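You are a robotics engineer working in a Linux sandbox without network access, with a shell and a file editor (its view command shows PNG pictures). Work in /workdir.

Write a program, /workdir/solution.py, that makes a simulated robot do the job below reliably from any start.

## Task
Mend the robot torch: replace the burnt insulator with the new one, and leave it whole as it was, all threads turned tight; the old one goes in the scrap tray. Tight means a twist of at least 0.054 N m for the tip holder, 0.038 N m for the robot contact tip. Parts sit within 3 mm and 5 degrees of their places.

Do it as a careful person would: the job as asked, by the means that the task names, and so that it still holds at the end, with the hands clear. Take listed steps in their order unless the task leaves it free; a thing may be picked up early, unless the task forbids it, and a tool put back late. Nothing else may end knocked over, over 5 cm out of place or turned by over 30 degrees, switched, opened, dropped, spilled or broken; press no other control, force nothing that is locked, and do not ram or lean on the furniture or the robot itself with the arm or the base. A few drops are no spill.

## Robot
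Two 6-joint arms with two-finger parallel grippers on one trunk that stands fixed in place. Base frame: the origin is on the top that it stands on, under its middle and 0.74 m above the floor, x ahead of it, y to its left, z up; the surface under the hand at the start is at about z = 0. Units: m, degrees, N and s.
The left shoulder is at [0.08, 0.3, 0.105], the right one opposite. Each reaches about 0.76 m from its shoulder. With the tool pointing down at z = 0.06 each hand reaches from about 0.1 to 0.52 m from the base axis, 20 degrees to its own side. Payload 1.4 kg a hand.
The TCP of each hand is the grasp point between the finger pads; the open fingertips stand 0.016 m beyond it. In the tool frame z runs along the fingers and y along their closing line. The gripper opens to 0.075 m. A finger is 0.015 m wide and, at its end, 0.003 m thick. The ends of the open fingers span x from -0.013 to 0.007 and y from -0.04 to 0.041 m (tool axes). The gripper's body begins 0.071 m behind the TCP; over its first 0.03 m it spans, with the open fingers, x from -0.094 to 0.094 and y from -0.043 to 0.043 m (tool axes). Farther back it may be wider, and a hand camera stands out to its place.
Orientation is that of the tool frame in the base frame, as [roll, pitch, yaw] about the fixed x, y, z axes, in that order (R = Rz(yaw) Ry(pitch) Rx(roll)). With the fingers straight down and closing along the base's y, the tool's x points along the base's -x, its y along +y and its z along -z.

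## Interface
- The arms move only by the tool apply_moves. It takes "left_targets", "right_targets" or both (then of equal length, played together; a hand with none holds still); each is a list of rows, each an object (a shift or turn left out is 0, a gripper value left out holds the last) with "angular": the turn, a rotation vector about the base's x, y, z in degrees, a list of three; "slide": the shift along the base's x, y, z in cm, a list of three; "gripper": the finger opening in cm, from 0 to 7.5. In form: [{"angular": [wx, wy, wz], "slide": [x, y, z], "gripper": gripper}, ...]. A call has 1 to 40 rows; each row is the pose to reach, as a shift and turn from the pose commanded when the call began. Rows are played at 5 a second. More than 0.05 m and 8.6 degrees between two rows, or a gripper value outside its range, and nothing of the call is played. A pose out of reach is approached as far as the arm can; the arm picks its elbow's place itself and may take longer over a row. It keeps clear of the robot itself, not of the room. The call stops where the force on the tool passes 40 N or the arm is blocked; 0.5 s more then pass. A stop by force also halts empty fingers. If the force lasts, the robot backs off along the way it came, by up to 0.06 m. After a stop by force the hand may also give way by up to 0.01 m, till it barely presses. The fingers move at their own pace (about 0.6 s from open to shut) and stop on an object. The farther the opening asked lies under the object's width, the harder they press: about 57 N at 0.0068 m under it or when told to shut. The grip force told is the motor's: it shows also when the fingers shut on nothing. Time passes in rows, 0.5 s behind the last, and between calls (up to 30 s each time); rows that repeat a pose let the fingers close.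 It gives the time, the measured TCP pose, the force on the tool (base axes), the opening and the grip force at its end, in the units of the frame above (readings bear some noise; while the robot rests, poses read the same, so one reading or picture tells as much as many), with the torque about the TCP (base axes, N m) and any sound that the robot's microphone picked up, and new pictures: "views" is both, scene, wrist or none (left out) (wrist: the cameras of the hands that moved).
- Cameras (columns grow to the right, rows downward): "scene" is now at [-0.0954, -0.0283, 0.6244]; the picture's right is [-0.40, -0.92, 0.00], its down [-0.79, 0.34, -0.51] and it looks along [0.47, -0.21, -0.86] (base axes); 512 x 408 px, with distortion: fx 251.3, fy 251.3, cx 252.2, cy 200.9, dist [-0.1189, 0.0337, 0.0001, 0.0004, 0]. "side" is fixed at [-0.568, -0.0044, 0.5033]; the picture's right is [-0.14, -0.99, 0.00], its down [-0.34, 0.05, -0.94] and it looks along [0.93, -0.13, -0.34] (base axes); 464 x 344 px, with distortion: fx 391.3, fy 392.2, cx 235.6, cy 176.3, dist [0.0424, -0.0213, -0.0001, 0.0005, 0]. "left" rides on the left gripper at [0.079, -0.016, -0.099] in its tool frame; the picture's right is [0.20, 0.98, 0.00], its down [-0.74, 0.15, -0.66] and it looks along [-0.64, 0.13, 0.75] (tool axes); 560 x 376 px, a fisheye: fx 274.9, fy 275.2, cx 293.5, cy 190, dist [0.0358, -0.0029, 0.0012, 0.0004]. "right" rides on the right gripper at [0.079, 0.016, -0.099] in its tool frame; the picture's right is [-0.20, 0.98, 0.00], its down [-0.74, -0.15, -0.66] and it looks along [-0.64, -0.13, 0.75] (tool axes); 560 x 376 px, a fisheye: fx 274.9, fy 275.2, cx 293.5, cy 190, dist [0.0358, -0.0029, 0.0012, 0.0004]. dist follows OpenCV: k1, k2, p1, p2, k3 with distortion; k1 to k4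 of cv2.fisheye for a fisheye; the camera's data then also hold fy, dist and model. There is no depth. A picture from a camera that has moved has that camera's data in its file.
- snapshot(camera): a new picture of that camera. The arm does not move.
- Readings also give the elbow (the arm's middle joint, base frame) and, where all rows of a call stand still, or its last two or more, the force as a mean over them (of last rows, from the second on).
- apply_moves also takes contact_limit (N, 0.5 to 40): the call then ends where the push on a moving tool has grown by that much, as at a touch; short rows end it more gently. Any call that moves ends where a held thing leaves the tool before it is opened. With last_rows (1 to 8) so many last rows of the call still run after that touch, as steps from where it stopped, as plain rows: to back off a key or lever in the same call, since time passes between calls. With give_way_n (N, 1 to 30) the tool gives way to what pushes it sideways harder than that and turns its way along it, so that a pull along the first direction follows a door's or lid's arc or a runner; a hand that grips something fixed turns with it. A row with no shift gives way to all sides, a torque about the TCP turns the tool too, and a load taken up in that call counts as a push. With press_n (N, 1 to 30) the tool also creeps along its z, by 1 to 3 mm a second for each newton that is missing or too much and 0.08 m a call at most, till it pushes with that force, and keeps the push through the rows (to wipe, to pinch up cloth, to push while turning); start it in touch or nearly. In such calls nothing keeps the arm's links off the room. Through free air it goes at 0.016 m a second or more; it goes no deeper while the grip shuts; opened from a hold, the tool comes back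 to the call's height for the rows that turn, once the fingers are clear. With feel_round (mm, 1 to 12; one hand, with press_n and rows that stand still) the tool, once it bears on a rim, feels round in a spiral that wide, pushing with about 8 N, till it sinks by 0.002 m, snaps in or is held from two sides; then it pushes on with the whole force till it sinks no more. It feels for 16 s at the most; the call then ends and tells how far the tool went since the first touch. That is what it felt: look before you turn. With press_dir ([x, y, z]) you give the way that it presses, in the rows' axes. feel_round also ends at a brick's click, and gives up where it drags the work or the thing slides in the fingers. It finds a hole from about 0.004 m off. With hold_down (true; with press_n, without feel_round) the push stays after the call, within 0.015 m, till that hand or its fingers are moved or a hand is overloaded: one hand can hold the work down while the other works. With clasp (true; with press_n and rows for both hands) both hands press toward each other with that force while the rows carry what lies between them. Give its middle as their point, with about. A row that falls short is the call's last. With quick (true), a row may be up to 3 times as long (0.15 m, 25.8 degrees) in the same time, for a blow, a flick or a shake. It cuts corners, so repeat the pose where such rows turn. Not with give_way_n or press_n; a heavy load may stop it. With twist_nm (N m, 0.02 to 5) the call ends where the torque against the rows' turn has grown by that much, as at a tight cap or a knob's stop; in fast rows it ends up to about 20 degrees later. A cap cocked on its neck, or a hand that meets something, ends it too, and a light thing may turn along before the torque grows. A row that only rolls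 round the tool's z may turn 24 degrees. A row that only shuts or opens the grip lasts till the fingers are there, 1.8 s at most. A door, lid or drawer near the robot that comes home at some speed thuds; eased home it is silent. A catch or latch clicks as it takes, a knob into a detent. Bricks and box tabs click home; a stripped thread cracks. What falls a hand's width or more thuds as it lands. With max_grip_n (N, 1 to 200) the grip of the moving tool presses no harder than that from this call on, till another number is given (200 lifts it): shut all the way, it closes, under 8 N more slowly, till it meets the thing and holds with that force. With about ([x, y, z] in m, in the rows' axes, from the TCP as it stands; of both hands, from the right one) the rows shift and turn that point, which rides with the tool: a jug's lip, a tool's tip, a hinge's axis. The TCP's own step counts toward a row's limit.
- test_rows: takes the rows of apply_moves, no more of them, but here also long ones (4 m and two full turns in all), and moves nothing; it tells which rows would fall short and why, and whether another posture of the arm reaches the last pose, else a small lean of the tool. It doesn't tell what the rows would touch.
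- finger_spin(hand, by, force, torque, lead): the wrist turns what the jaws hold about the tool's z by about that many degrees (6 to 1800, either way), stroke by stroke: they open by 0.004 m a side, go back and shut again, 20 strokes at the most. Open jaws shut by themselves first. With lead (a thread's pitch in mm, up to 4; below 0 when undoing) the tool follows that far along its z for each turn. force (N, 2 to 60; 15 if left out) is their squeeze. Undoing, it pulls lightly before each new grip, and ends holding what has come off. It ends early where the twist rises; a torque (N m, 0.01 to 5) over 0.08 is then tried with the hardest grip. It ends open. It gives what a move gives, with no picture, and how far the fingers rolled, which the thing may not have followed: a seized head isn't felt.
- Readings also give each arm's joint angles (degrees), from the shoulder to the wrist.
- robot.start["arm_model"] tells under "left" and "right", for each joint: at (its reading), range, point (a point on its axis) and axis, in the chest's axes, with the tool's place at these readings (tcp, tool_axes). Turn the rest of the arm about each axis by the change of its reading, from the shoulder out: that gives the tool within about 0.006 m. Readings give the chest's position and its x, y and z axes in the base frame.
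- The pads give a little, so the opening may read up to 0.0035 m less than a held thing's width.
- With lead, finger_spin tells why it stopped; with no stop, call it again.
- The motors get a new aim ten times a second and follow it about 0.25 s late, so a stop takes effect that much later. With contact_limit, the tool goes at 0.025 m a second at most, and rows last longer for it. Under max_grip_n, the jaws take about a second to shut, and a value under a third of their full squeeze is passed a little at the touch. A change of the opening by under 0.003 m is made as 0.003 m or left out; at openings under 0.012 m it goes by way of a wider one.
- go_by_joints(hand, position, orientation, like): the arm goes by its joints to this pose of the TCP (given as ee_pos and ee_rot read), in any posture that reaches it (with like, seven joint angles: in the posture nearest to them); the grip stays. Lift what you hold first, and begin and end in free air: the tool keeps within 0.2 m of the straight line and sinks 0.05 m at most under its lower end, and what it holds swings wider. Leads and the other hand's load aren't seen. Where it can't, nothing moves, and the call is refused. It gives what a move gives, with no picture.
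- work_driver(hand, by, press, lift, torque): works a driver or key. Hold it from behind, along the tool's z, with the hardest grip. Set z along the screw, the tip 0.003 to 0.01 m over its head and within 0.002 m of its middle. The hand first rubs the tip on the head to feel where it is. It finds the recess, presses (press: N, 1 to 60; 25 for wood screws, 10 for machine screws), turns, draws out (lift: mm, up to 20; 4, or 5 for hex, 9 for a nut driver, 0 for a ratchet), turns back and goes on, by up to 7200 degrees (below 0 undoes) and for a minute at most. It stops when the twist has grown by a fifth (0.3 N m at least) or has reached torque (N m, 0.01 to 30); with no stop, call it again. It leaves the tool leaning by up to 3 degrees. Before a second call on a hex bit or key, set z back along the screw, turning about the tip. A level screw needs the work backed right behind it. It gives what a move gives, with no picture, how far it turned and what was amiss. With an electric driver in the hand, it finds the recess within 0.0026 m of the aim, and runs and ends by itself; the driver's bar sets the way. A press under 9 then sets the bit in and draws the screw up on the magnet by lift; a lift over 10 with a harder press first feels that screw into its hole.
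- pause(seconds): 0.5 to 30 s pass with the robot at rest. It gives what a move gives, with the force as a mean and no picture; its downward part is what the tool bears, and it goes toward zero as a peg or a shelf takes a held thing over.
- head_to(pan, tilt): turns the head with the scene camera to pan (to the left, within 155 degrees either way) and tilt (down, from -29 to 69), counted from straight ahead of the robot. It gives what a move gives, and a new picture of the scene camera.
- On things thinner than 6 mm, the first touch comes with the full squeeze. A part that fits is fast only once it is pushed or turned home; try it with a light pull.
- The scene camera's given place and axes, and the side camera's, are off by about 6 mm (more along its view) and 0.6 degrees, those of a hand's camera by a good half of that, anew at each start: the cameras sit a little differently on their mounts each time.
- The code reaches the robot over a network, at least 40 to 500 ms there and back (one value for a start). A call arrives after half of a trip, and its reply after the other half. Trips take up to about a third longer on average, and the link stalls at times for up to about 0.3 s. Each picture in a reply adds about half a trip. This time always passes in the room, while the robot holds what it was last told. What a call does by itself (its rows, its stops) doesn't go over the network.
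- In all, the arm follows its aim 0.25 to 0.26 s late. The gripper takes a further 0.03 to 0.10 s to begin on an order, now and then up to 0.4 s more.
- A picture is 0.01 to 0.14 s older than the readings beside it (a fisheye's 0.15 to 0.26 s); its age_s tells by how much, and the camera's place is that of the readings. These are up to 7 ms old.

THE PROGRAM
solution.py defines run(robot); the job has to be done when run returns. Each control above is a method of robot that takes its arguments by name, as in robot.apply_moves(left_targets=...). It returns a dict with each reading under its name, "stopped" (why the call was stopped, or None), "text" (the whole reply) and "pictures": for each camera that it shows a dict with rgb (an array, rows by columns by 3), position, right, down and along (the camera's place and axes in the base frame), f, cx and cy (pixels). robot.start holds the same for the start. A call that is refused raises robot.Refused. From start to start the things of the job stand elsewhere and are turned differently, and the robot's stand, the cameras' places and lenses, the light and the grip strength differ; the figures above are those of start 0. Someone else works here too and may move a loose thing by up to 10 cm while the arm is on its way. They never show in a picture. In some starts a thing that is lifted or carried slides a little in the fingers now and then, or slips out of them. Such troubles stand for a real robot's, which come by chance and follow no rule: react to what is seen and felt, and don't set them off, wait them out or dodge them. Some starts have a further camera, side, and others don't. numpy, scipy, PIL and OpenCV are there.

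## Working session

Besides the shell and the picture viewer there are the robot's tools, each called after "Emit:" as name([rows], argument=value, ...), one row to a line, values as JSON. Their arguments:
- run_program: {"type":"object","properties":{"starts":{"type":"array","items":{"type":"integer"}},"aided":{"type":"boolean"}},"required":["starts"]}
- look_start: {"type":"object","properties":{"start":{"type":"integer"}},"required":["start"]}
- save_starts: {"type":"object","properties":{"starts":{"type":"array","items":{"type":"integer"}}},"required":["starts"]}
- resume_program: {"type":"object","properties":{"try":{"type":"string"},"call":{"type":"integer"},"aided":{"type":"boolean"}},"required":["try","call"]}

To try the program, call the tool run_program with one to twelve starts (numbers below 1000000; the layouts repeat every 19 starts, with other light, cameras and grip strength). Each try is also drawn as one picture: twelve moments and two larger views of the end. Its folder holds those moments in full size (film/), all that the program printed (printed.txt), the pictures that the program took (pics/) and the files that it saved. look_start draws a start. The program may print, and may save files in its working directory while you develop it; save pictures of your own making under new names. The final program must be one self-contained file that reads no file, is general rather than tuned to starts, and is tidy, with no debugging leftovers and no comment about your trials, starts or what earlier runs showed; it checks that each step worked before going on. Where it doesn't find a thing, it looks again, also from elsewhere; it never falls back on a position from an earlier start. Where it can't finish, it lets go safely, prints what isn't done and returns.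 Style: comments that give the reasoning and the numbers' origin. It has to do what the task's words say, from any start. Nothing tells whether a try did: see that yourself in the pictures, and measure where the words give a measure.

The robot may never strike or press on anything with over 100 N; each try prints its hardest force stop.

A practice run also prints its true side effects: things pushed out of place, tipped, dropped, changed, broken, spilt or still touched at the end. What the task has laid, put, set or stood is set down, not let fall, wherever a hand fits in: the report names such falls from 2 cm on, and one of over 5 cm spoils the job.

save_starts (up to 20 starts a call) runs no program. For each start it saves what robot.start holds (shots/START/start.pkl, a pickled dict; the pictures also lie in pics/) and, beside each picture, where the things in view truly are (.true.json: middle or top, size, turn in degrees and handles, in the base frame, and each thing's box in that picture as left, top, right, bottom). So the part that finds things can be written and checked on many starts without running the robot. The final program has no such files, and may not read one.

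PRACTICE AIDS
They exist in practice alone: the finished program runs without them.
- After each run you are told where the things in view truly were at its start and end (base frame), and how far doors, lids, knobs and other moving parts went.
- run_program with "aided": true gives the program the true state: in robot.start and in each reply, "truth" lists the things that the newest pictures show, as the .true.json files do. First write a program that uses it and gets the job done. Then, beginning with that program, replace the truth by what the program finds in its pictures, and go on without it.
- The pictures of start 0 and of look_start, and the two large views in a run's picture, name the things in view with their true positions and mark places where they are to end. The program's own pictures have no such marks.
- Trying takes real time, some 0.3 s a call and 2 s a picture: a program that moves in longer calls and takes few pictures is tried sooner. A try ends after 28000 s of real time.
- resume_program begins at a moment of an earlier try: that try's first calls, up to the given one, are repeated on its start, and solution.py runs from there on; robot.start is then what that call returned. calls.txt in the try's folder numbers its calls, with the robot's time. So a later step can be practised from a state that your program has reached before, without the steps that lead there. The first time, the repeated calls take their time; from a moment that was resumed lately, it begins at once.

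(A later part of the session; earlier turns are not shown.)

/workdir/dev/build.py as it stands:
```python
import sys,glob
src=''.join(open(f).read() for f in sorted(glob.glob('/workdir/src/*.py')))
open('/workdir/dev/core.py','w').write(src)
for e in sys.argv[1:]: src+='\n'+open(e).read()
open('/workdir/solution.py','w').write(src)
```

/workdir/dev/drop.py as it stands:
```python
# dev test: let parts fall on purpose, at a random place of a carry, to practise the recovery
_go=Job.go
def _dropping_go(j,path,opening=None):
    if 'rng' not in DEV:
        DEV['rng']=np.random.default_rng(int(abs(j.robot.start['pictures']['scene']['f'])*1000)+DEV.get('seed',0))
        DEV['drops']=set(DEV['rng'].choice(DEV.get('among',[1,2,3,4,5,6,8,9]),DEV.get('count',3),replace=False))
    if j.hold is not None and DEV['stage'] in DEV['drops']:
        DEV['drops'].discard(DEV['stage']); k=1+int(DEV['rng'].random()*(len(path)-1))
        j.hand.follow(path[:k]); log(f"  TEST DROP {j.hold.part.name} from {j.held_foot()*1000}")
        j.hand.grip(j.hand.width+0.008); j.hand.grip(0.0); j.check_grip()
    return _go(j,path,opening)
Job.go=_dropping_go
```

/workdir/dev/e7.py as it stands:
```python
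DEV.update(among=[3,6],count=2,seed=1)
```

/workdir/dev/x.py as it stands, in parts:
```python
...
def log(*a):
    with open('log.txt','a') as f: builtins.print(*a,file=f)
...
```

```bash
cd /workdir && echo "DEV.update(count=3,seed=2)" > dev/e7.py && python3 dev/build.py dev/x.py dev/drop.py dev/e7.py && cat > dev/sum.sh <<'EOF'
for d in runs/$1_*; do echo "${d#runs/}: $(grep -E 'seat ' $d/log.txt | sed -E 's/.*seat ([a-z]{3})[a-z ]* dz=([-0-9.]+) share ([0-9.]+).*/\1 \2/' | tr '\n' ' ') | $(grep twist $d/log.txt | sed -E 's/.*twist (True|False) lags.*/\1/' | tr '\n' ' ') | pecks $(grep pecks $d/log.txt | sed -E 's/.*pecks ([0-9]+).*/\1/' | tr '\n' ' ')"; done
EOF
```

```text
(no output)
```

Emit:
run_program(starts=[9,12,14,10,2,5,11,16,18,1016,1029,2041], aided=true)

```text
start 9: the program ran to its end; ended at 758 s after 321 calls; force stops 0; side effects: none; picture: runs/029_start9/film.png
truly, at the start (base frame, m): new insulator middle [0.237, -0.32, 0.006], turned 92.0 degrees; robot contact tip middle [0.299, -0.182, 0.123], turned -45.0 degrees; long gas nozzle middle [0.299, -0.182, 0.095], turned -45.0 degrees; scrap top [0.445, -0.44, 0.004], turned -18.0 degrees; magnifying glass middle [0.204, 0.43, 0.009], turned -20.0 degrees; scrap tray middle [0.445, -0.44, 0.013], turned -18.0 degrees; parts block middle [0.258, -0.068, 0.009], turned -53.0 degrees; leaflet middle [0.495, 0.045, 0.133], turned -50.0 degrees
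truly, at the end (base frame, m): new insulator middle [0.299, -0.181, 0.076], turned 126.0 degrees; robot contact tip middle [0.299, -0.182, 0.123], turned -166.0 degrees; long gas nozzle middle [0.299, -0.182, 0.095], turned -47.0 degrees; burnt insulator middle [0.443, -0.437, 0.01], turned 9.0 degrees; scrap top [0.445, -0.44, 0.004], turned -18.0 degrees; magnifying glass middle [0.204, 0.43, 0.009], turned -20.0 degrees; parts block middle [0.258, -0.068, 0.009], turned -53.0 degrees; leaflet middle [0.495, 0.045, 0.133], turned -50.0 degrees; scrap tray middle [0.445, -0.44, 0.013], turned -18.0 degrees
Trying again: the burnt insulator left the fingers.
Trying again: the tip holder left the fingers.
Trying again: the diffuser left the fingers.
The torch is mended.

start 12: the program ran to its end; ended at 1865 s after 686 calls; force stops 0; side effects: none; picture: runs/029_start12/film.png
truly, at the start (base frame, m): new insulator middle [0.334, 0.405, 0.006], turned -100.0 degrees; robot contact tip middle [0.384, 0.267, 0.123], turned -135.0 degrees; long gas nozzle middle [0.384, 0.267, 0.095], turned -135.0 degrees; scrap top [0.128, 0.102, 0.004], turned -168.0 degrees; scrap tray middle [0.128, 0.102, 0.013], turned -168.0 degrees; parts block middle [0.552, 0.334, 0.009], turned -152.0 degrees; leaflet middle [0.677, 0.117, 0.133], turned -125.0 degrees
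truly, at the end (base frame, m): new insulator middle [0.384, 0.267, 0.076], turned -120.0 degrees; robot contact tip middle [0.384, 0.267, 0.123], turned 38.0 degrees; long gas nozzle middle [0.384, 0.267, 0.095], turned -111.0 degrees; burnt insulator middle [0.131, 0.099, 0.01], turned 144.0 degrees; scrap top [0.128, 0.102, 0.004], turned -168.0 degrees; parts block middle [0.552, 0.334, 0.009], turned -152.0 degrees; leaflet middle [0.677, 0.117, 0.133], turned -125.0 degrees; scrap tray middle [0.128, 0.102, 0.013], turned -168.0 degrees
Trying again: the nozzle left the fingers.
Trying again: the nozzle has slid in the fingers.
Trying again: the tip holder has slid in the fingers.
Trying again: the fingers met something on their way to the diffuser.
Trying again: the diffuser left the fingers.
Trying again: the diffuser needs a better hold.
Trying again: the nozzle left the fingers.
Trying again: the nozzle left the fingers.
Trying again: the nozzle is not standing.
Trying again: the nozzle left the fingers.
The torch is mended.

start 14: the program ran to its end; ended at 1132 s after 517 calls; force stops 0; side effects: none; picture: runs/029_start14/film.png
truly, at the start (base frame, m): new insulator middle [0.238, 0.192, 0.006], turned -78.0 degrees; long gas nozzle middle [0.384, 0.267, 0.095], turned -135.0 degrees; scrap top [0.218, 0.327, 0.004], turned -28.0 degrees; scrap tray middle [0.218, 0.327, 0.013], turned -28.0 degrees; leaflet middle [0.595, -0.025, 0.133], turned -130.0 degrees
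truly, at the end (base frame, m): robot contact tip middle [0.384, 0.267, 0.123], turned 144.0 degrees; long gas nozzle middle [0.384, 0.267, 0.095], turned 116.0 degrees; burnt insulator middle [0.231, 0.313, 0.01], turned -55.0 degrees; scrap top [0.218, 0.327, 0.004], turned -28.0 degrees; scrap tray middle [0.218, 0.327, 0.013], turned -28.0 degrees; parts block middle [0.621, 0.304, 0.009], turned -174.0 degrees; leaflet middle [0.595, -0.025, 0.133], turned -130.0 degrees
Trying again: the burnt insulator left the fingers.
Trying again: the tip holder left the fingers.
Trying again: the tip holder is not standing.
Trying again: the tip holder is not standing.
Trying again: the tip holder needs a better hold.
Trying again: the diffuser is not standing.
Trying again: the diffuser needs a better hold.
Trying again: the nozzle left the fingers.
Trying again: the nozzle is not standing.
Trying again: the nozzle needs a better hold.
The torch is mended.

start 10: the program ran to its end; ended at 672 s after 211 calls; force stops 0; side effects: none; picture: runs/029_start10/film.png
truly, at the start (base frame, m): new insulator middle [0.267, -0.253, 0.006], turned -152.0 degrees; robot contact tip middle [0.334, -0.217, 0.123], turned -45.0 degrees; long gas nozzle middle [0.334, -0.217, 0.095], turned -45.0 degrees; scrap top [0.54, -0.396, 0.004], turned -30.0 degrees; magnifying glass middle [0.239, 0.395, 0.009], turned -20.0 degrees; scrap tray middle [0.54, -0.396, 0.013], turned -30.0 degrees; leaflet middle [0.621, -0.15, 0.133], turned -33.0 degrees; parts block middle [0.143, -0.082, 0.009], turned -32.0 degrees
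truly, at the end (base frame, m): new insulator middle [0.267, -0.253, 0.006], turned -152.0 degrees; tip holder middle [0.334, -0.217, 0.093], turned -45.0 degrees; robot contact tip middle [0.334, -0.217, 0.123], turned -45.0 degrees; long gas nozzle middle [0.359, -0.358, 0.047], turned -72.0 degrees; burnt insulator middle [0.334, -0.217, 0.076], turned -45.0 degrees; scrap top [0.54, -0.396, 0.004], turned -30.0 degrees; magnifying glass middle [0.239, 0.395, 0.009], turned -20.0 degrees; parts block middle [0.143, -0.082, 0.009], turned -32.0 degrees
Trying again: the fingers did not close on the diffuser.
Stopped: the diffuser is out of the arm's reach. Not done: take off the diffuser; unscrew the tip holder; put the burnt insulator in the tray; fit the new insulator; screw in the tip holder; tighten the contact tip; fit the diffuser; push on the nozzle.

start 2: the program ran to its end; ended at 407 s after 179 calls; force stops 0; side effects: none; picture: runs/029_start2/film.png
truly, at the start (base frame, m): new insulator middle [0.194, -0.192, 0.006], turned 143.0 degrees; robot contact tip middle [0.299, -0.182, 0.123], turned -45.0 degrees; long gas nozzle middle [0.299, -0.182, 0.095], turned -45.0 degrees; scrap top [0.46, -0.398, 0.004], turned -47.0 degrees; scrap tray middle [0.46, -0.398, 0.013], turned -47.0 degrees; leaflet middle [0.554, -0.094, 0.133], turned -55.0 degrees; magnifying glass middle [0.204, 0.43, 0.009], turned -20.0 degrees; parts block middle [0.192, -0.055, 0.009], turned -22.0 degrees
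truly, at the end (base frame, m): new insulator middle [0.297, -0.18, 0.085], turned -134.0 degrees; gas diffuser middle [0.437, -0.205, 0.009], turned 32.0 degrees; tip holder middle [0.435, -0.206, 0.029], turned 113.0 degrees; robot contact tip middle [0.435, -0.206, 0.058], turned 113.0 degrees; long gas nozzle middle [0.256, -0.312, 0.047], turned -30.0 degrees; burnt insulator middle [0.451, -0.385, 0.01], turned -100.0 degrees; scrap top [0.46, -0.398, 0.004], turned -47.0 degrees; magnifying glass middle [0.204, 0.43, 0.009], turned -20.0 degrees; scrap tray middle [0.46, -0.398, 0.013], turned -47.0 degrees; parts block middle [0.192, -0.055, 0.009], turned -22.0 degrees; leaflet middle [0.554, -0.094, 0.133], turned -55.0 degrees
Trying again: the tip holder has slid in the fingers.
Trying again: the new insulator left the fingers.
Stopped: the new insulator was not found. Not done: fit the new insulator; screw in the tip holder; tighten the contact tip; fit the diffuser; push on the nozzle.

start 5: the program ran to its end; ended at 434 s after 191 calls; force stops 0; side effects: none; picture: runs/029_start5/film.png
truly, at the start (base frame, m): new insulator middle [0.293, 0.084, 0.006], turned -115.0 degrees; robot contact tip middle [0.313, 0.196, 0.123], turned -135.0 degrees; long gas nozzle middle [0.313, 0.196, 0.095], turned -135.0 degrees; scrap top [0.206, 0.021, 0.004], turned -126.0 degrees; parts block middle [0.515, 0.363, 0.009], turned -168.0 degrees; leaflet middle [0.569, 0.032, 0.133], turned -146.0 degrees; scrap tray middle [0.206, 0.021, 0.013], turned -126.0 degrees
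truly, at the end (base frame, m): new insulator middle [0.293, 0.084, 0.006], turned -115.0 degrees; gas diffuser middle [0.182, 0.159, 0.009], turned 123.0 degrees; long gas nozzle middle [0.395, 0.308, 0.047], turned 15.0 degrees; burnt insulator middle [0.313, 0.196, 0.076], turned -135.0 degrees; scrap top [0.206, 0.021, 0.004], turned -126.0 degrees; scrap tray middle [0.206, 0.021, 0.013], turned -126.0 degrees; leaflet middle [0.569, 0.032, 0.133], turned -146.0 degrees
Trying again: the nozzle left the fingers.
Trying again: the nozzle is not standing.
Trying again: the tip holder left the fingers.
solution.py:918: RuntimeWarning: invalid value encountered in cast
  cv2.fillConvexPoly(mask, cv2.convexHull(np.round(view.pixels(points)).astype(np.int32)), 1)
Stopped: the tip holder was not found. Not done: unscrew the tip holder; put the burnt insulator in the tray; fit the new insulator; screw in the tip holder; tighten the contact tip; fit the diffuser; push on the nozzle.

start 11: the program ran to its end; ended at 754 s after 346 calls; force stops 0; side effects: none; picture: runs/029_start11/film.png
truly, at the start (base frame, m): new insulator middle [0.226, -0.145, 0.006], turned -50.0 degrees; robot contact tip middle [0.299, -0.182, 0.123], turned -45.0 degrees; long gas nozzle middle [0.299, -0.182, 0.095], turned -45.0 degrees; scrap top [0.424, -0.428, 0.004], turned -16.0 degrees; scrap tray middle [0.424, -0.428, 0.013], turned -16.0 degrees; magnifying glass middle [0.204, 0.43, 0.009], turned -20.0 degrees; parts block middle [0.197, -0.04, 0.009], turned -61.0 degrees; leaflet middle [0.533, 0.031, 0.133], turned -38.0 degrees
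truly, at the end (base frame, m): new insulator middle [0.299, -0.181, 0.076], turned -68.0 degrees; robot contact tip middle [0.299, -0.182, 0.123], turned 91.0 degrees; long gas nozzle middle [0.299, -0.182, 0.095], turned 50.0 degrees; burnt insulator middle [0.416, -0.426, 0.01], turned -32.0 degrees; scrap top [0.424, -0.428, 0.004], turned -16.0 degrees; magnifying glass middle [0.204, 0.43, 0.009], turned -20.0 degrees; parts block middle [0.197, -0.04, 0.009], turned -61.0 degrees; leaflet middle [0.533, 0.031, 0.133], turned -38.0 degrees; scrap tray middle [0.424, -0.428, 0.013], turned -16.0 degrees
Trying again: the nozzle left the fingers.
Trying again: the nozzle is not standing.
Trying again: the tip holder left the fingers.
Trying again: the diffuser left the fingers.
The torch is mended.

start 16: the program ran to its end; ended at 1063 s after 535 calls; force stops 0; side effects: none; picture: runs/029_start16/film.png
truly, at the start (base frame, m): new insulator middle [0.452, 0.442, 0.006], turned 53.0 degrees; long gas nozzle middle [0.384, 0.267, 0.095], turned -135.0 degrees; scrap top [0.135, 0.113, 0.004], turned -167.0 degrees; leaflet middle [0.669, 0.098, 0.133], turned -133.0 degrees; scrap tray middle [0.135, 0.113, 0.013], turned -167.0 degrees; parts block middle [0.578, 0.379, 0.009], turned -109.0 degrees
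truly, at the end (base frame, m): new insulator middle [0.384, 0.267, 0.076], turned 24.0 degrees; robot contact tip middle [0.384, 0.267, 0.123], turned -126.0 degrees; long gas nozzle middle [0.384, 0.267, 0.095], turned -136.0 degrees; burnt insulator middle [0.135, 0.116, 0.01], turned -9.0 degrees; scrap top [0.135, 0.113, 0.004], turned -167.0 degrees; parts block middle [0.578, 0.379, 0.009], turned -109.0 degrees; leaflet middle [0.669, 0.098, 0.133], turned -133.0 degrees; scrap tray middle [0.135, 0.113, 0.013], turned -167.0 degrees
Trying again: the tip holder left the fingers.
Trying again: the tip holder is not standing.
Trying again: the burnt insulator left the fingers.
Trying again: the tip holder left the fingers.
Trying again: the tip holder is not standing.
Trying again: the tip holder is not standing.
Trying again: the diffuser needs a better hold.
The torch is mended.

start 18: the program ran to its end; ended at 741 s after 322 calls; force stops 0; side effects: none; picture: runs/029_start18/film.png
truly, at the start (base frame, m): new insulator middle [0.432, -0.158, 0.006], turned 14.0 degrees; robot contact tip middle [0.334, -0.217, 0.123], turned -45.0 degrees; long gas nozzle middle [0.334, -0.217, 0.095], turned -45.0 degrees; scrap top [0.504, -0.285, 0.004], turned -75.0 degrees; magnifying glass middle [0.239, 0.395, 0.009], turned -20.0 degrees; scrap tray middle [0.504, -0.285, 0.013], turned -75.0 degrees; parts block middle [0.161, -0.128, 0.009], turned -56.0 degrees; leaflet middle [0.708, -0.041, 0.133], turned -44.0 degrees
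truly, at the end (base frame, m): new insulator middle [0.334, -0.217, 0.076], turned 57.0 degrees; robot contact tip middle [0.334, -0.217, 0.123], turned 131.0 degrees; long gas nozzle middle [0.335, -0.217, 0.095], turned -45.0 degrees; burnt insulator middle [0.509, -0.286, 0.01], turned -46.0 degrees; scrap top [0.504, -0.285, 0.004], turned -75.0 degrees; magnifying glass middle [0.239, 0.395, 0.009], turned -20.0 degrees; scrap tray middle [0.504, -0.285, 0.013], turned -75.0 degrees; parts block middle [0.161, -0.128, 0.009], turned -56.0 degrees; leaflet middle [0.708, -0.041, 0.133], turned -44.0 degrees
Trying again: the diffuser left the fingers.
Trying again: the burnt insulator left the fingers.
Trying again: the diffuser left the fingers.
The torch is mended.

start 1016: the program ran to its end; ended at 901 s after 365 calls; force stops 0; side effects: none; picture: runs/029_start1016/film.png
truly, at the start (base frame, m): new insulator middle [0.237, -0.32, 0.006], turned 92.0 degrees; long gas nozzle middle [0.299, -0.182, 0.095], turned -45.0 degrees; scrap top [0.445, -0.44, 0.004], turned -18.0 degrees; magnifying glass middle [0.204, 0.43, 0.009], turned -20.0 degrees; scrap tray middle [0.445, -0.44, 0.013], turned -18.0 degrees; parts block middle [0.258, -0.068, 0.009], turned -53.0 degrees; leaflet middle [0.49, 0.047, 0.133], turned -50.0 degrees
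truly, at the end (base frame, m): new insulator middle [0.3, -0.182, 0.076], turned -21.0 degrees; robot contact tip middle [0.299, -0.182, 0.123], turned -92.0 degrees; long gas nozzle middle [0.299, -0.182, 0.095], turned -46.0 degrees; burnt insulator middle [0.442, -0.439, 0.01], turned -152.0 degrees; scrap top [0.445, -0.44, 0.004], turned -18.0 degrees; magnifying glass middle [0.204, 0.43, 0.009], turned -20.0 degrees; parts block middle [0.258, -0.068, 0.009], turned -53.0 degrees; leaflet middle [0.49, 0.047, 0.133], turned -50.0 degrees; scrap tray middle [0.445, -0.44, 0.013], turned -18.0 degrees
Trying again: the diffuser left the fingers.
Trying again: the fingers met something on their way to the diffuser.
Trying again: the tip holder left the fingers.
Trying again: the new insulator left the fingers.
Trying again: the new insulator needs a better hold.
The torch is mended.

start 1029: the program ran to its end; ended at 711 s after 343 calls; force stops 0; side effects: none; picture: runs/029_start1029/film.png
truly, at the start (base frame, m): new insulator middle [0.404, 0.118, 0.006], turned 137.0 degrees; robot contact tip middle [0.384, 0.267, 0.123], turned -135.0 degrees; long gas nozzle middle [0.384, 0.267, 0.095], turned -135.0 degrees; scrap top [0.286, -0.013, 0.004], turned -157.0 degrees; scrap tray middle [0.286, -0.013, 0.013], turned -157.0 degrees; parts block middle [0.503, 0.417, 0.009], turned -152.0 degrees; leaflet middle [0.637, 0.081, 0.133], turned -140.0 degrees
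truly, at the end (base frame, m): new insulator middle [0.384, 0.267, 0.076], turned 114.0 degrees; robot contact tip middle [0.384, 0.267, 0.123], turned 44.0 degrees; long gas nozzle middle [0.384, 0.267, 0.095], turned -139.0 degrees; burnt insulator middle [0.281, -0.017, 0.01], turned 151.0 degrees; scrap top [0.286, -0.013, 0.004], turned -157.0 degrees; scrap tray middle [0.286, -0.013, 0.013], turned -157.0 degrees; parts block middle [0.503, 0.417, 0.009], turned -152.0 degrees; leaflet middle [0.637, 0.081, 0.133], turned -140.0 degrees
Trying again: the burnt insulator left the fingers.
Trying again: the tip holder left the fingers.
Trying again: the diffuser left the fingers.
Trying again: the diffuser needs a better hold.
The torch is mended.

start 2041: the program ran to its end; ended at 738 s after 349 calls; force stops 0; side effects: none; picture: runs/029_start2041/film.png
truly, at the start (base frame, m): new insulator middle [0.28, 0.241, 0.006], turned -105.0 degrees; robot contact tip middle [0.313, 0.196, 0.123], turned -135.0 degrees; long gas nozzle middle [0.313, 0.196, 0.095], turned -135.0 degrees; scrap top [0.147, 0.137, 0.004], turned -112.0 degrees; parts block middle [0.484, 0.141, 0.009], turned -134.0 degrees; scrap tray middle [0.147, 0.137, 0.013], turned -112.0 degrees; leaflet middle [0.528, -0.051, 0.133], turned -137.0 degrees
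truly, at the end (base frame, m): new insulator middle [0.314, 0.196, 0.076], turned -68.0 degrees; robot contact tip middle [0.313, 0.196, 0.123], turned 16.0 degrees; long gas nozzle middle [0.313, 0.196, 0.095], turned 79.0 degrees; burnt insulator middle [0.148, 0.144, 0.01], turned 80.0 degrees; scrap top [0.147, 0.137, 0.004], turned -112.0 degrees; parts block middle [0.489, 0.137, 0.009], turned -139.0 degrees; scrap tray middle [0.147, 0.137, 0.013], turned -112.0 degrees; leaflet middle [0.528, -0.051, 0.133], turned -137.0 degrees
Trying again: the nozzle left the fingers.
Trying again: the nozzle is not standing.
Trying again: the tip holder left the fingers.
Trying again: the diffuser left the fingers.
The torch is mended.
```

```bash
cd /workdir && sed -n '/^1 take/,$p' runs/029_start10/log.txt | grep -v "File" | cut -c1-190 | awk '!/-> no$/ || c++<3' | head -50; echo ======; sed -n '/^5 fit/,$p' runs/029_start2/log.txt | grep -v File| cut -c1-190 | head -24; echo ======; sed -n '/^3 uns/,$p' runs/029_start5/log.txt | grep -v File| cut -c1-190 | head -24; bash dev/sum.sh 029
```

```text
1 take off the nozzle (call 27, real 77s)
  [33|65s] grip nozzle w=26.5 lean 13.9 tilt 0 yaw -0 at [ 336.03 -208.78   48.  ]
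    ![34] t=67.7 ['heard: pop']
  [36|72s] hold nozzle d=[ 0.03 -0.06 -0.33] a=[ 0.09 -0.18] s=0.91 *[0.334, -0.22, 0.19] y-45.0 t1
  [38|78s] hold nozzle d=[ 0.34 -0.08 -0.  ] a=[ 0.26 -1.4 ] s=0.85 *[0.252, -0.111, 0.08] y-18.0 t1
  [40|82s] hold nozzle d=[ 0.31 -0.02 -0.22] a=[ 0.14 -1.05] s=0.85 *[0.253, -0.11, 0.05] y-18.0 t1
  [42|85s] let go at [ 254.92 -102.47    0.  ] r=0.28
2 take off the diffuser (call 44, real 139s)
  [53|109s] inspect nozzle at [ 254.45 -102.05   44.  ] -> foot [ 254.17 -102.5     0.  ] axis [ 0. -0.  1.] share 0.96 *[0.253, -0.11, 0.047] y-18.0 t0
  [57|118s] grip nozzle w=26.5 lean 14.0 tilt 0 yaw -0 at [ 254.45 -101.84    0.45]
  [59|121s] hold nozzle d=[ 0.27 -0.02 -0.03] a=[ 0.06 -1.31] s=0.91 *[0.251, -0.113, 0.065] y-17.0 t1
  [61|129s] hold nozzle d=[0.   0.01 0.18] a=[-0.05 -0.74] s=0.83 *[0.358, -0.357, 0.079] y-72.0 t0
  [63|133s] hold nozzle d=[0.04 0.01 0.24] a=[-0.04 -0.8 ] s=0.80 *[0.359, -0.358, 0.051] y-71.0 t0
  [65|136s] let go at [ 360.74 -350.2     0.  ] r=0.31
>>> Trying again: the fingers did not close on the diffuser.
  [71|152s] inspect diffuser at [ 254.45 -102.05    9.  ] -> foot [186.91  21.94   0.  ] axis [-0.  0.  1.] share 0.01
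  [77|171s] inspect diffuser at [ 252.96 -246.12    9.5 ] -> foot [ 260.94 -251.08   22.36] axis [0.72 0.69 0.  ] share 0.40
  [82|191s] inspect diffuser at [ 273.44 -198.96    9.5 ] -> foot [ 262.71 -247.95   19.43] axis [0.86 0.5  0.  ] share 0.34
  [91|220s] inspect diffuser at [ 315.95 -173.54    9.5 ] -> foot [ 347.7  -110.69   29.5 ] axis [ 0.85 -0.53  0.  ] share 0.16
  [95|238s] inspect diffuser at [ 304.43 -252.43    9.5 ] -> foot [ 293.75 -250.07   10.  ] axis [ 0.84 -0.55  0.  ] share 0.12
  [99|252s] inspect diffuser at [ 380.96 -199.14    9.5 ] -> foot [ 486.45 -136.91   10.  ] axis [ 0.82 -0.57  0.  ] share 0.40
  [104|267s] inspect diffuser at [ 254.45 -102.05    9.  ] -> foot [150.12 -88.9   18.87] axis [-0.85  0.52  0.  ] share 0.32
  [110|289s] inspect diffuser at [ 286.34 -238.2     9.5 ] -> foot [ 263.04 -243.01   18.16] axis [ 0.86 -0.51  0.  ] share 0.29
  [114|304s] inspect diffuser at [ 404.61 -100.72    9.5 ] -> foot [ 372.88 -211.2    10.  ] axis [0.71 0.71 0.  ] share 0.25
  [118|319s] inspect diffuser at [ 395.36 -173.49    9.5 ] -> foot [ 445.27 -206.12    0.  ] axis [-0. -0.  1.] share 0.00
  [122|331s] inspect diffuser at [ 373.27 -236.58    9.5 ] -> foot [ 362.98 -244.31   21.61] axis [ 0.95 -0.31  0.  ] share 0.33
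  [126|344s] inspect diffuser at [ 430.24 -212.83    9.5 ] -> foot [ 359.68 -198.1    10.  ] axis [0.48 0.88 0.  ] share 0.25
  [130|357s] inspect diffuser at [ 356.71 -284.33    9.5 ] -> foot [ 344.99 -234.2    20.1 ] axis [0.68 0.66 0.32] share 0.46
  [134|372s] inspect diffuser at [ 466.49 -246.7     9.5 ] -> foot [ 399.06 -245.12   10.  ] axis [ 0.7  -0.71  0.  ] share 0.46
  [138|384s] inspect diffuser at [ 401.99 -393.37    9.5 ] -> foot [ 487.15 -441.24    3.1 ] axis [0.29 0.57 0.77] share 0.21
  [143|397s] inspect diffuser at [ 384.76 -246.95    9.5 ] -> foot [ 349.24 -238.26   11.75] axis [ 0.7   0.69 -0.19] share 0.57
  [147|417s] inspect diffuser at [  68.43 -185.1     9.5 ] -> foot [105.88  78.91   0.  ] axis [0. 0. 1.] share 0.00
  [152|441s] inspect diffuser at [ 133.49 -270.03    9.5 ] -> foot [ 297.58 -349.98   23.4 ] axis [ 0.25 -0.97  0.  ] share 0.19
  [156|455s] inspect diffuser at [72.79 60.34  9.5 ] -> foot [-4.69 72.44 10.  ] axis [0.53 0.85 0.  ] share 0.29
  [161|476s] inspect diffuser at [ 519.41 -436.38    9.5 ] -> foot [ 550.94 -580.9    10.  ] axis [0.53 0.85 0.  ] share 0.32
  [167|496s] inspect diffuser at [198.04  37.42   9.5 ] -> foot [173.97  54.61  10.  ] axis [-0.86 -0.51  0.  ] share 0.08
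  [171|513s] inspect diffuser at [77.23 10.11  9.5 ] -> foot [161.77 133.26   0.  ] axis [ 0. -0.  1.] share 0.00
  [175|526s] inspect diffuser at [472.04   1.99   9.5 ] -> foot [ 382.15 -212.71   27.66] axis [-0.72  0.7   0.  ] share 0.38
    ![176] t=544.1 ["the arm would meet the robot's body; short by 0.012 m and 2.0 degrees)"]
    ![178] t=548.6 ["the arm would meet the robot's body; short by 0.024 m and 4.0 degrees)"]
  [179|550s] inspect diffuser at [-99.37  80.07   9.5 ] -> foot [-153.88   73.95   10.  ] axis [-0.5  -0.87  0.  ] share 0.02
  [179|550s] inspect diffuser at [-183.79 -176.49    9.5 ] -> no
    ![180] t=581.0 ["the arm would meet the robot's body; short by 0.026 m and 4.0 degrees)"]
    ![182] t=583.7 ["the arm would meet the robot's body; short by 0.023 m and 4.0 degrees)"]
  [183|585s] inspect diffuser at [-290.56  141.57    9.5 ] -> foot [-224.79  180.07   10.  ] axis [-0.7  -0.71  0.  ] share 0.69
    ![184] t=591.2 ["the arm would meet the robot's body; short by 0.026 m and 4.0 degrees)"]
    ![186] t=598.2 ["the arm would meet the robot's body; short by 0.021 m and 1.0 degrees)"]
  [187|599s] inspect diffuser at [-309.61  130.77    9.5 ] -> foot [-215.98  100.98    0.  ] axis [0. 0. 1.] share 0.00
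    ![188] t=605.0 ["the arm would meet the robot's body; short by 0.025 m and 3.0 degrees)"]
    ![190] t=608.5 ["the arm would meet the robot's body; short by 0.023 m and 0.0 degrees)"]
======
5 fit the new insulator (call 136, real 434s)
  [140|302s] inspect new insulator at [ 187.46 -189.14    6.  ] -> foot [ 187.31 -189.1     0.  ] axis [-0. -0.  1.] share 0.92 *[0.194, -0.192, 0.006] y143.0 t0
  [145|318s] grip new insulator w=18.7 lean 6.0 tilt 0 yaw -90 at [ 187.19 -189.5     0.34]
  [147|321s] hold new insulator d=[-0.61 -0.08  0.97] a=[-0.12 -2.14] s=0.77 *[0.196, -0.191, 0.03] y144.0 t0
  TEST DROP new insulator from [ 291.95 -177.82  106.05]
>>> Trying again: the new insulator left the fingers.
  [152|330s] seat new insulator dz=3.2 share 0.20 *[0.297, -0.18, 0.085] y-134.0 t29
  [154|335s] inspect new insulator at [ 292.2  -177.88    6.  ] -> no *[0.297, -0.18, 0.085] y-134.0 t29
  [159|344s] inspect new insulator at [ 292.2  -177.88    6.  ] -> no *[0.297, -0.18, 0.085] y-134.0 t29
Traceback (most recent call last):
<run_path>.Trouble: the new insulator was not found

>>> Stopped: the new insulator was not found. Not done: fit the new insulator; screw in the tip holder; tighten the contact tip; fit the diffuser; push on the nozzle.
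end real 568s cpu 12s mem 255MB
======
3 unscrew the tip holder (call 106, real 329s)
  [152|337s] grip tip holder w=11.2 lean 6.1 tilt 0 yaw -0 at [309.29 191.85  77.  ]
  [155|341s] hold tip holder d=[-0.98 -0.29  1.25] a=[0.36 0.13] s=0.72 | wide d=[-2.42 -0.05  3.47] a=[0.74 1.82] s=0.75 *[0.313, 0.197, 0.108] y45.0 t0
  TEST DROP tip holder from [307.82 194.06 101.91]
    ![159] t=346.2 ['e held thing left the tool; the commanded pose is now the measured one']
>>> Trying again: the tip holder left the fingers.
  [161|351s] inspect tip holder at [179.95 153.95  53.  ] -> no *[0.313, 0.196, 0.097] y21.0 t0
  [166|359s] inspect tip holder at [179.95 153.95  53.  ] -> no *[0.313, 0.196, 0.097] y21.0 t0
  [171|378s] inspect tip holder at [395.31 222.57  29.55] -> no *[0.313, 0.196, 0.097] y21.0 t0
  [176|393s] inspect tip holder at [401.27 222.05  29.55] -> no *[0.313, 0.196, 0.097] y21.0 t0
  [185|417s] inspect tip holder at [405.45 220.39  29.55] -> no *[0.313, 0.196, 0.097] y21.0 t0
Traceback (most recent call last):
<run_path>.Trouble: the tip holder was not found

>>> Stopped: the tip holder was not found. Not done: unscrew the tip holder; put the burnt insulator in the tray; fit the new insulator; screw in the tip holder; tighten the contact tip; fit
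end real 627s cpu 32s mem 255MB
029_start10:  |  | pecks 
029_start1016: new -2.8 new 0.3 tip 2.2 tip 0.1 dif 0.7 noz 0.7  | True True  | pecks 1 1 1 1 1 
029_start1029: new 0.1 tip 3.9 tip -0.0 dif 0.6 noz 1.4  | True True  | pecks 1 1 1 1 1 
029_start11: new 0.4 tip 3.6 tip -0.1 dif -0.2 noz -0.5  | True True  | pecks 1 1 1 1 1 
029_start12: new -0.1 tip 3.6 tip -0.6 dif 0.7 noz -7.6 noz 0.3  | True True  | pecks 1 1 1 1 1 
029_start14: new -1.0 tip 3.3 tip -0.3 dif -0.3 noz 0.2  | True True  | pecks 1 1 1 1 1 
029_start16: new 2.6 tip 7.2 tip 6.4 tip 2.8 dif 3.1 noz 3.0  | False True True  | pecks 6 6 1 1 
029_start18: bur -0.3 new -0.4 tip 3.8 tip 0.3 dif 0.3 noz 0.3  | True True  | pecks 1 1 1 1 1 
029_start2: new 3.2  |  | pecks 1 
029_start2041: new 1.5 tip 3.8 tip -0.2 dif -2.1 dif 0.5 noz 0.2  | True True  | pecks 1 1 1 1 1 
029_start5:  |  | pecks 
029_start9: new -2.2 tip 1.7 tip -0.0 dif 1.1 noz 0.1  | True True  | pecks 1 1 1 1 1 
```

```bash
cd /workdir; wc -l src/*.py; ls runs | tail -20; ls runs/029_start10 | head -30; cat dev/build.py
```

```text
   232 src/a_geom.py
   158 src/b_hand.py
   187 src/c_calib.py
   126 src/d_shape.py
   302 src/e_room.py
    84 src/f_hold.py
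   868 src/g_job.py
  1957 total
028_start21826
028_start22531
028_start23236
028_start23921
028_start24625
028_start25330
028_start26043
028_start26750
029_start10
029_start1016
029_start1029
029_start11
029_start12
029_start14
029_start16
029_start18
029_start2
029_start2041
029_start5
029_start9
1.ck
2.ck
all.views
calls.txt
film
film.png
log.txt
pics
printed.txt
send.pkl
solution.py
import sys,glob
src=''.join(open(f).read() for f in sorted(glob.glob('/workdir/src/*.py')))
open('/workdir/dev/core.py','w').write(src)
for e in sys.argv[1:]: src+='\n'+open(e).read()
open('/workdir/solution.py','w').write(src)
```

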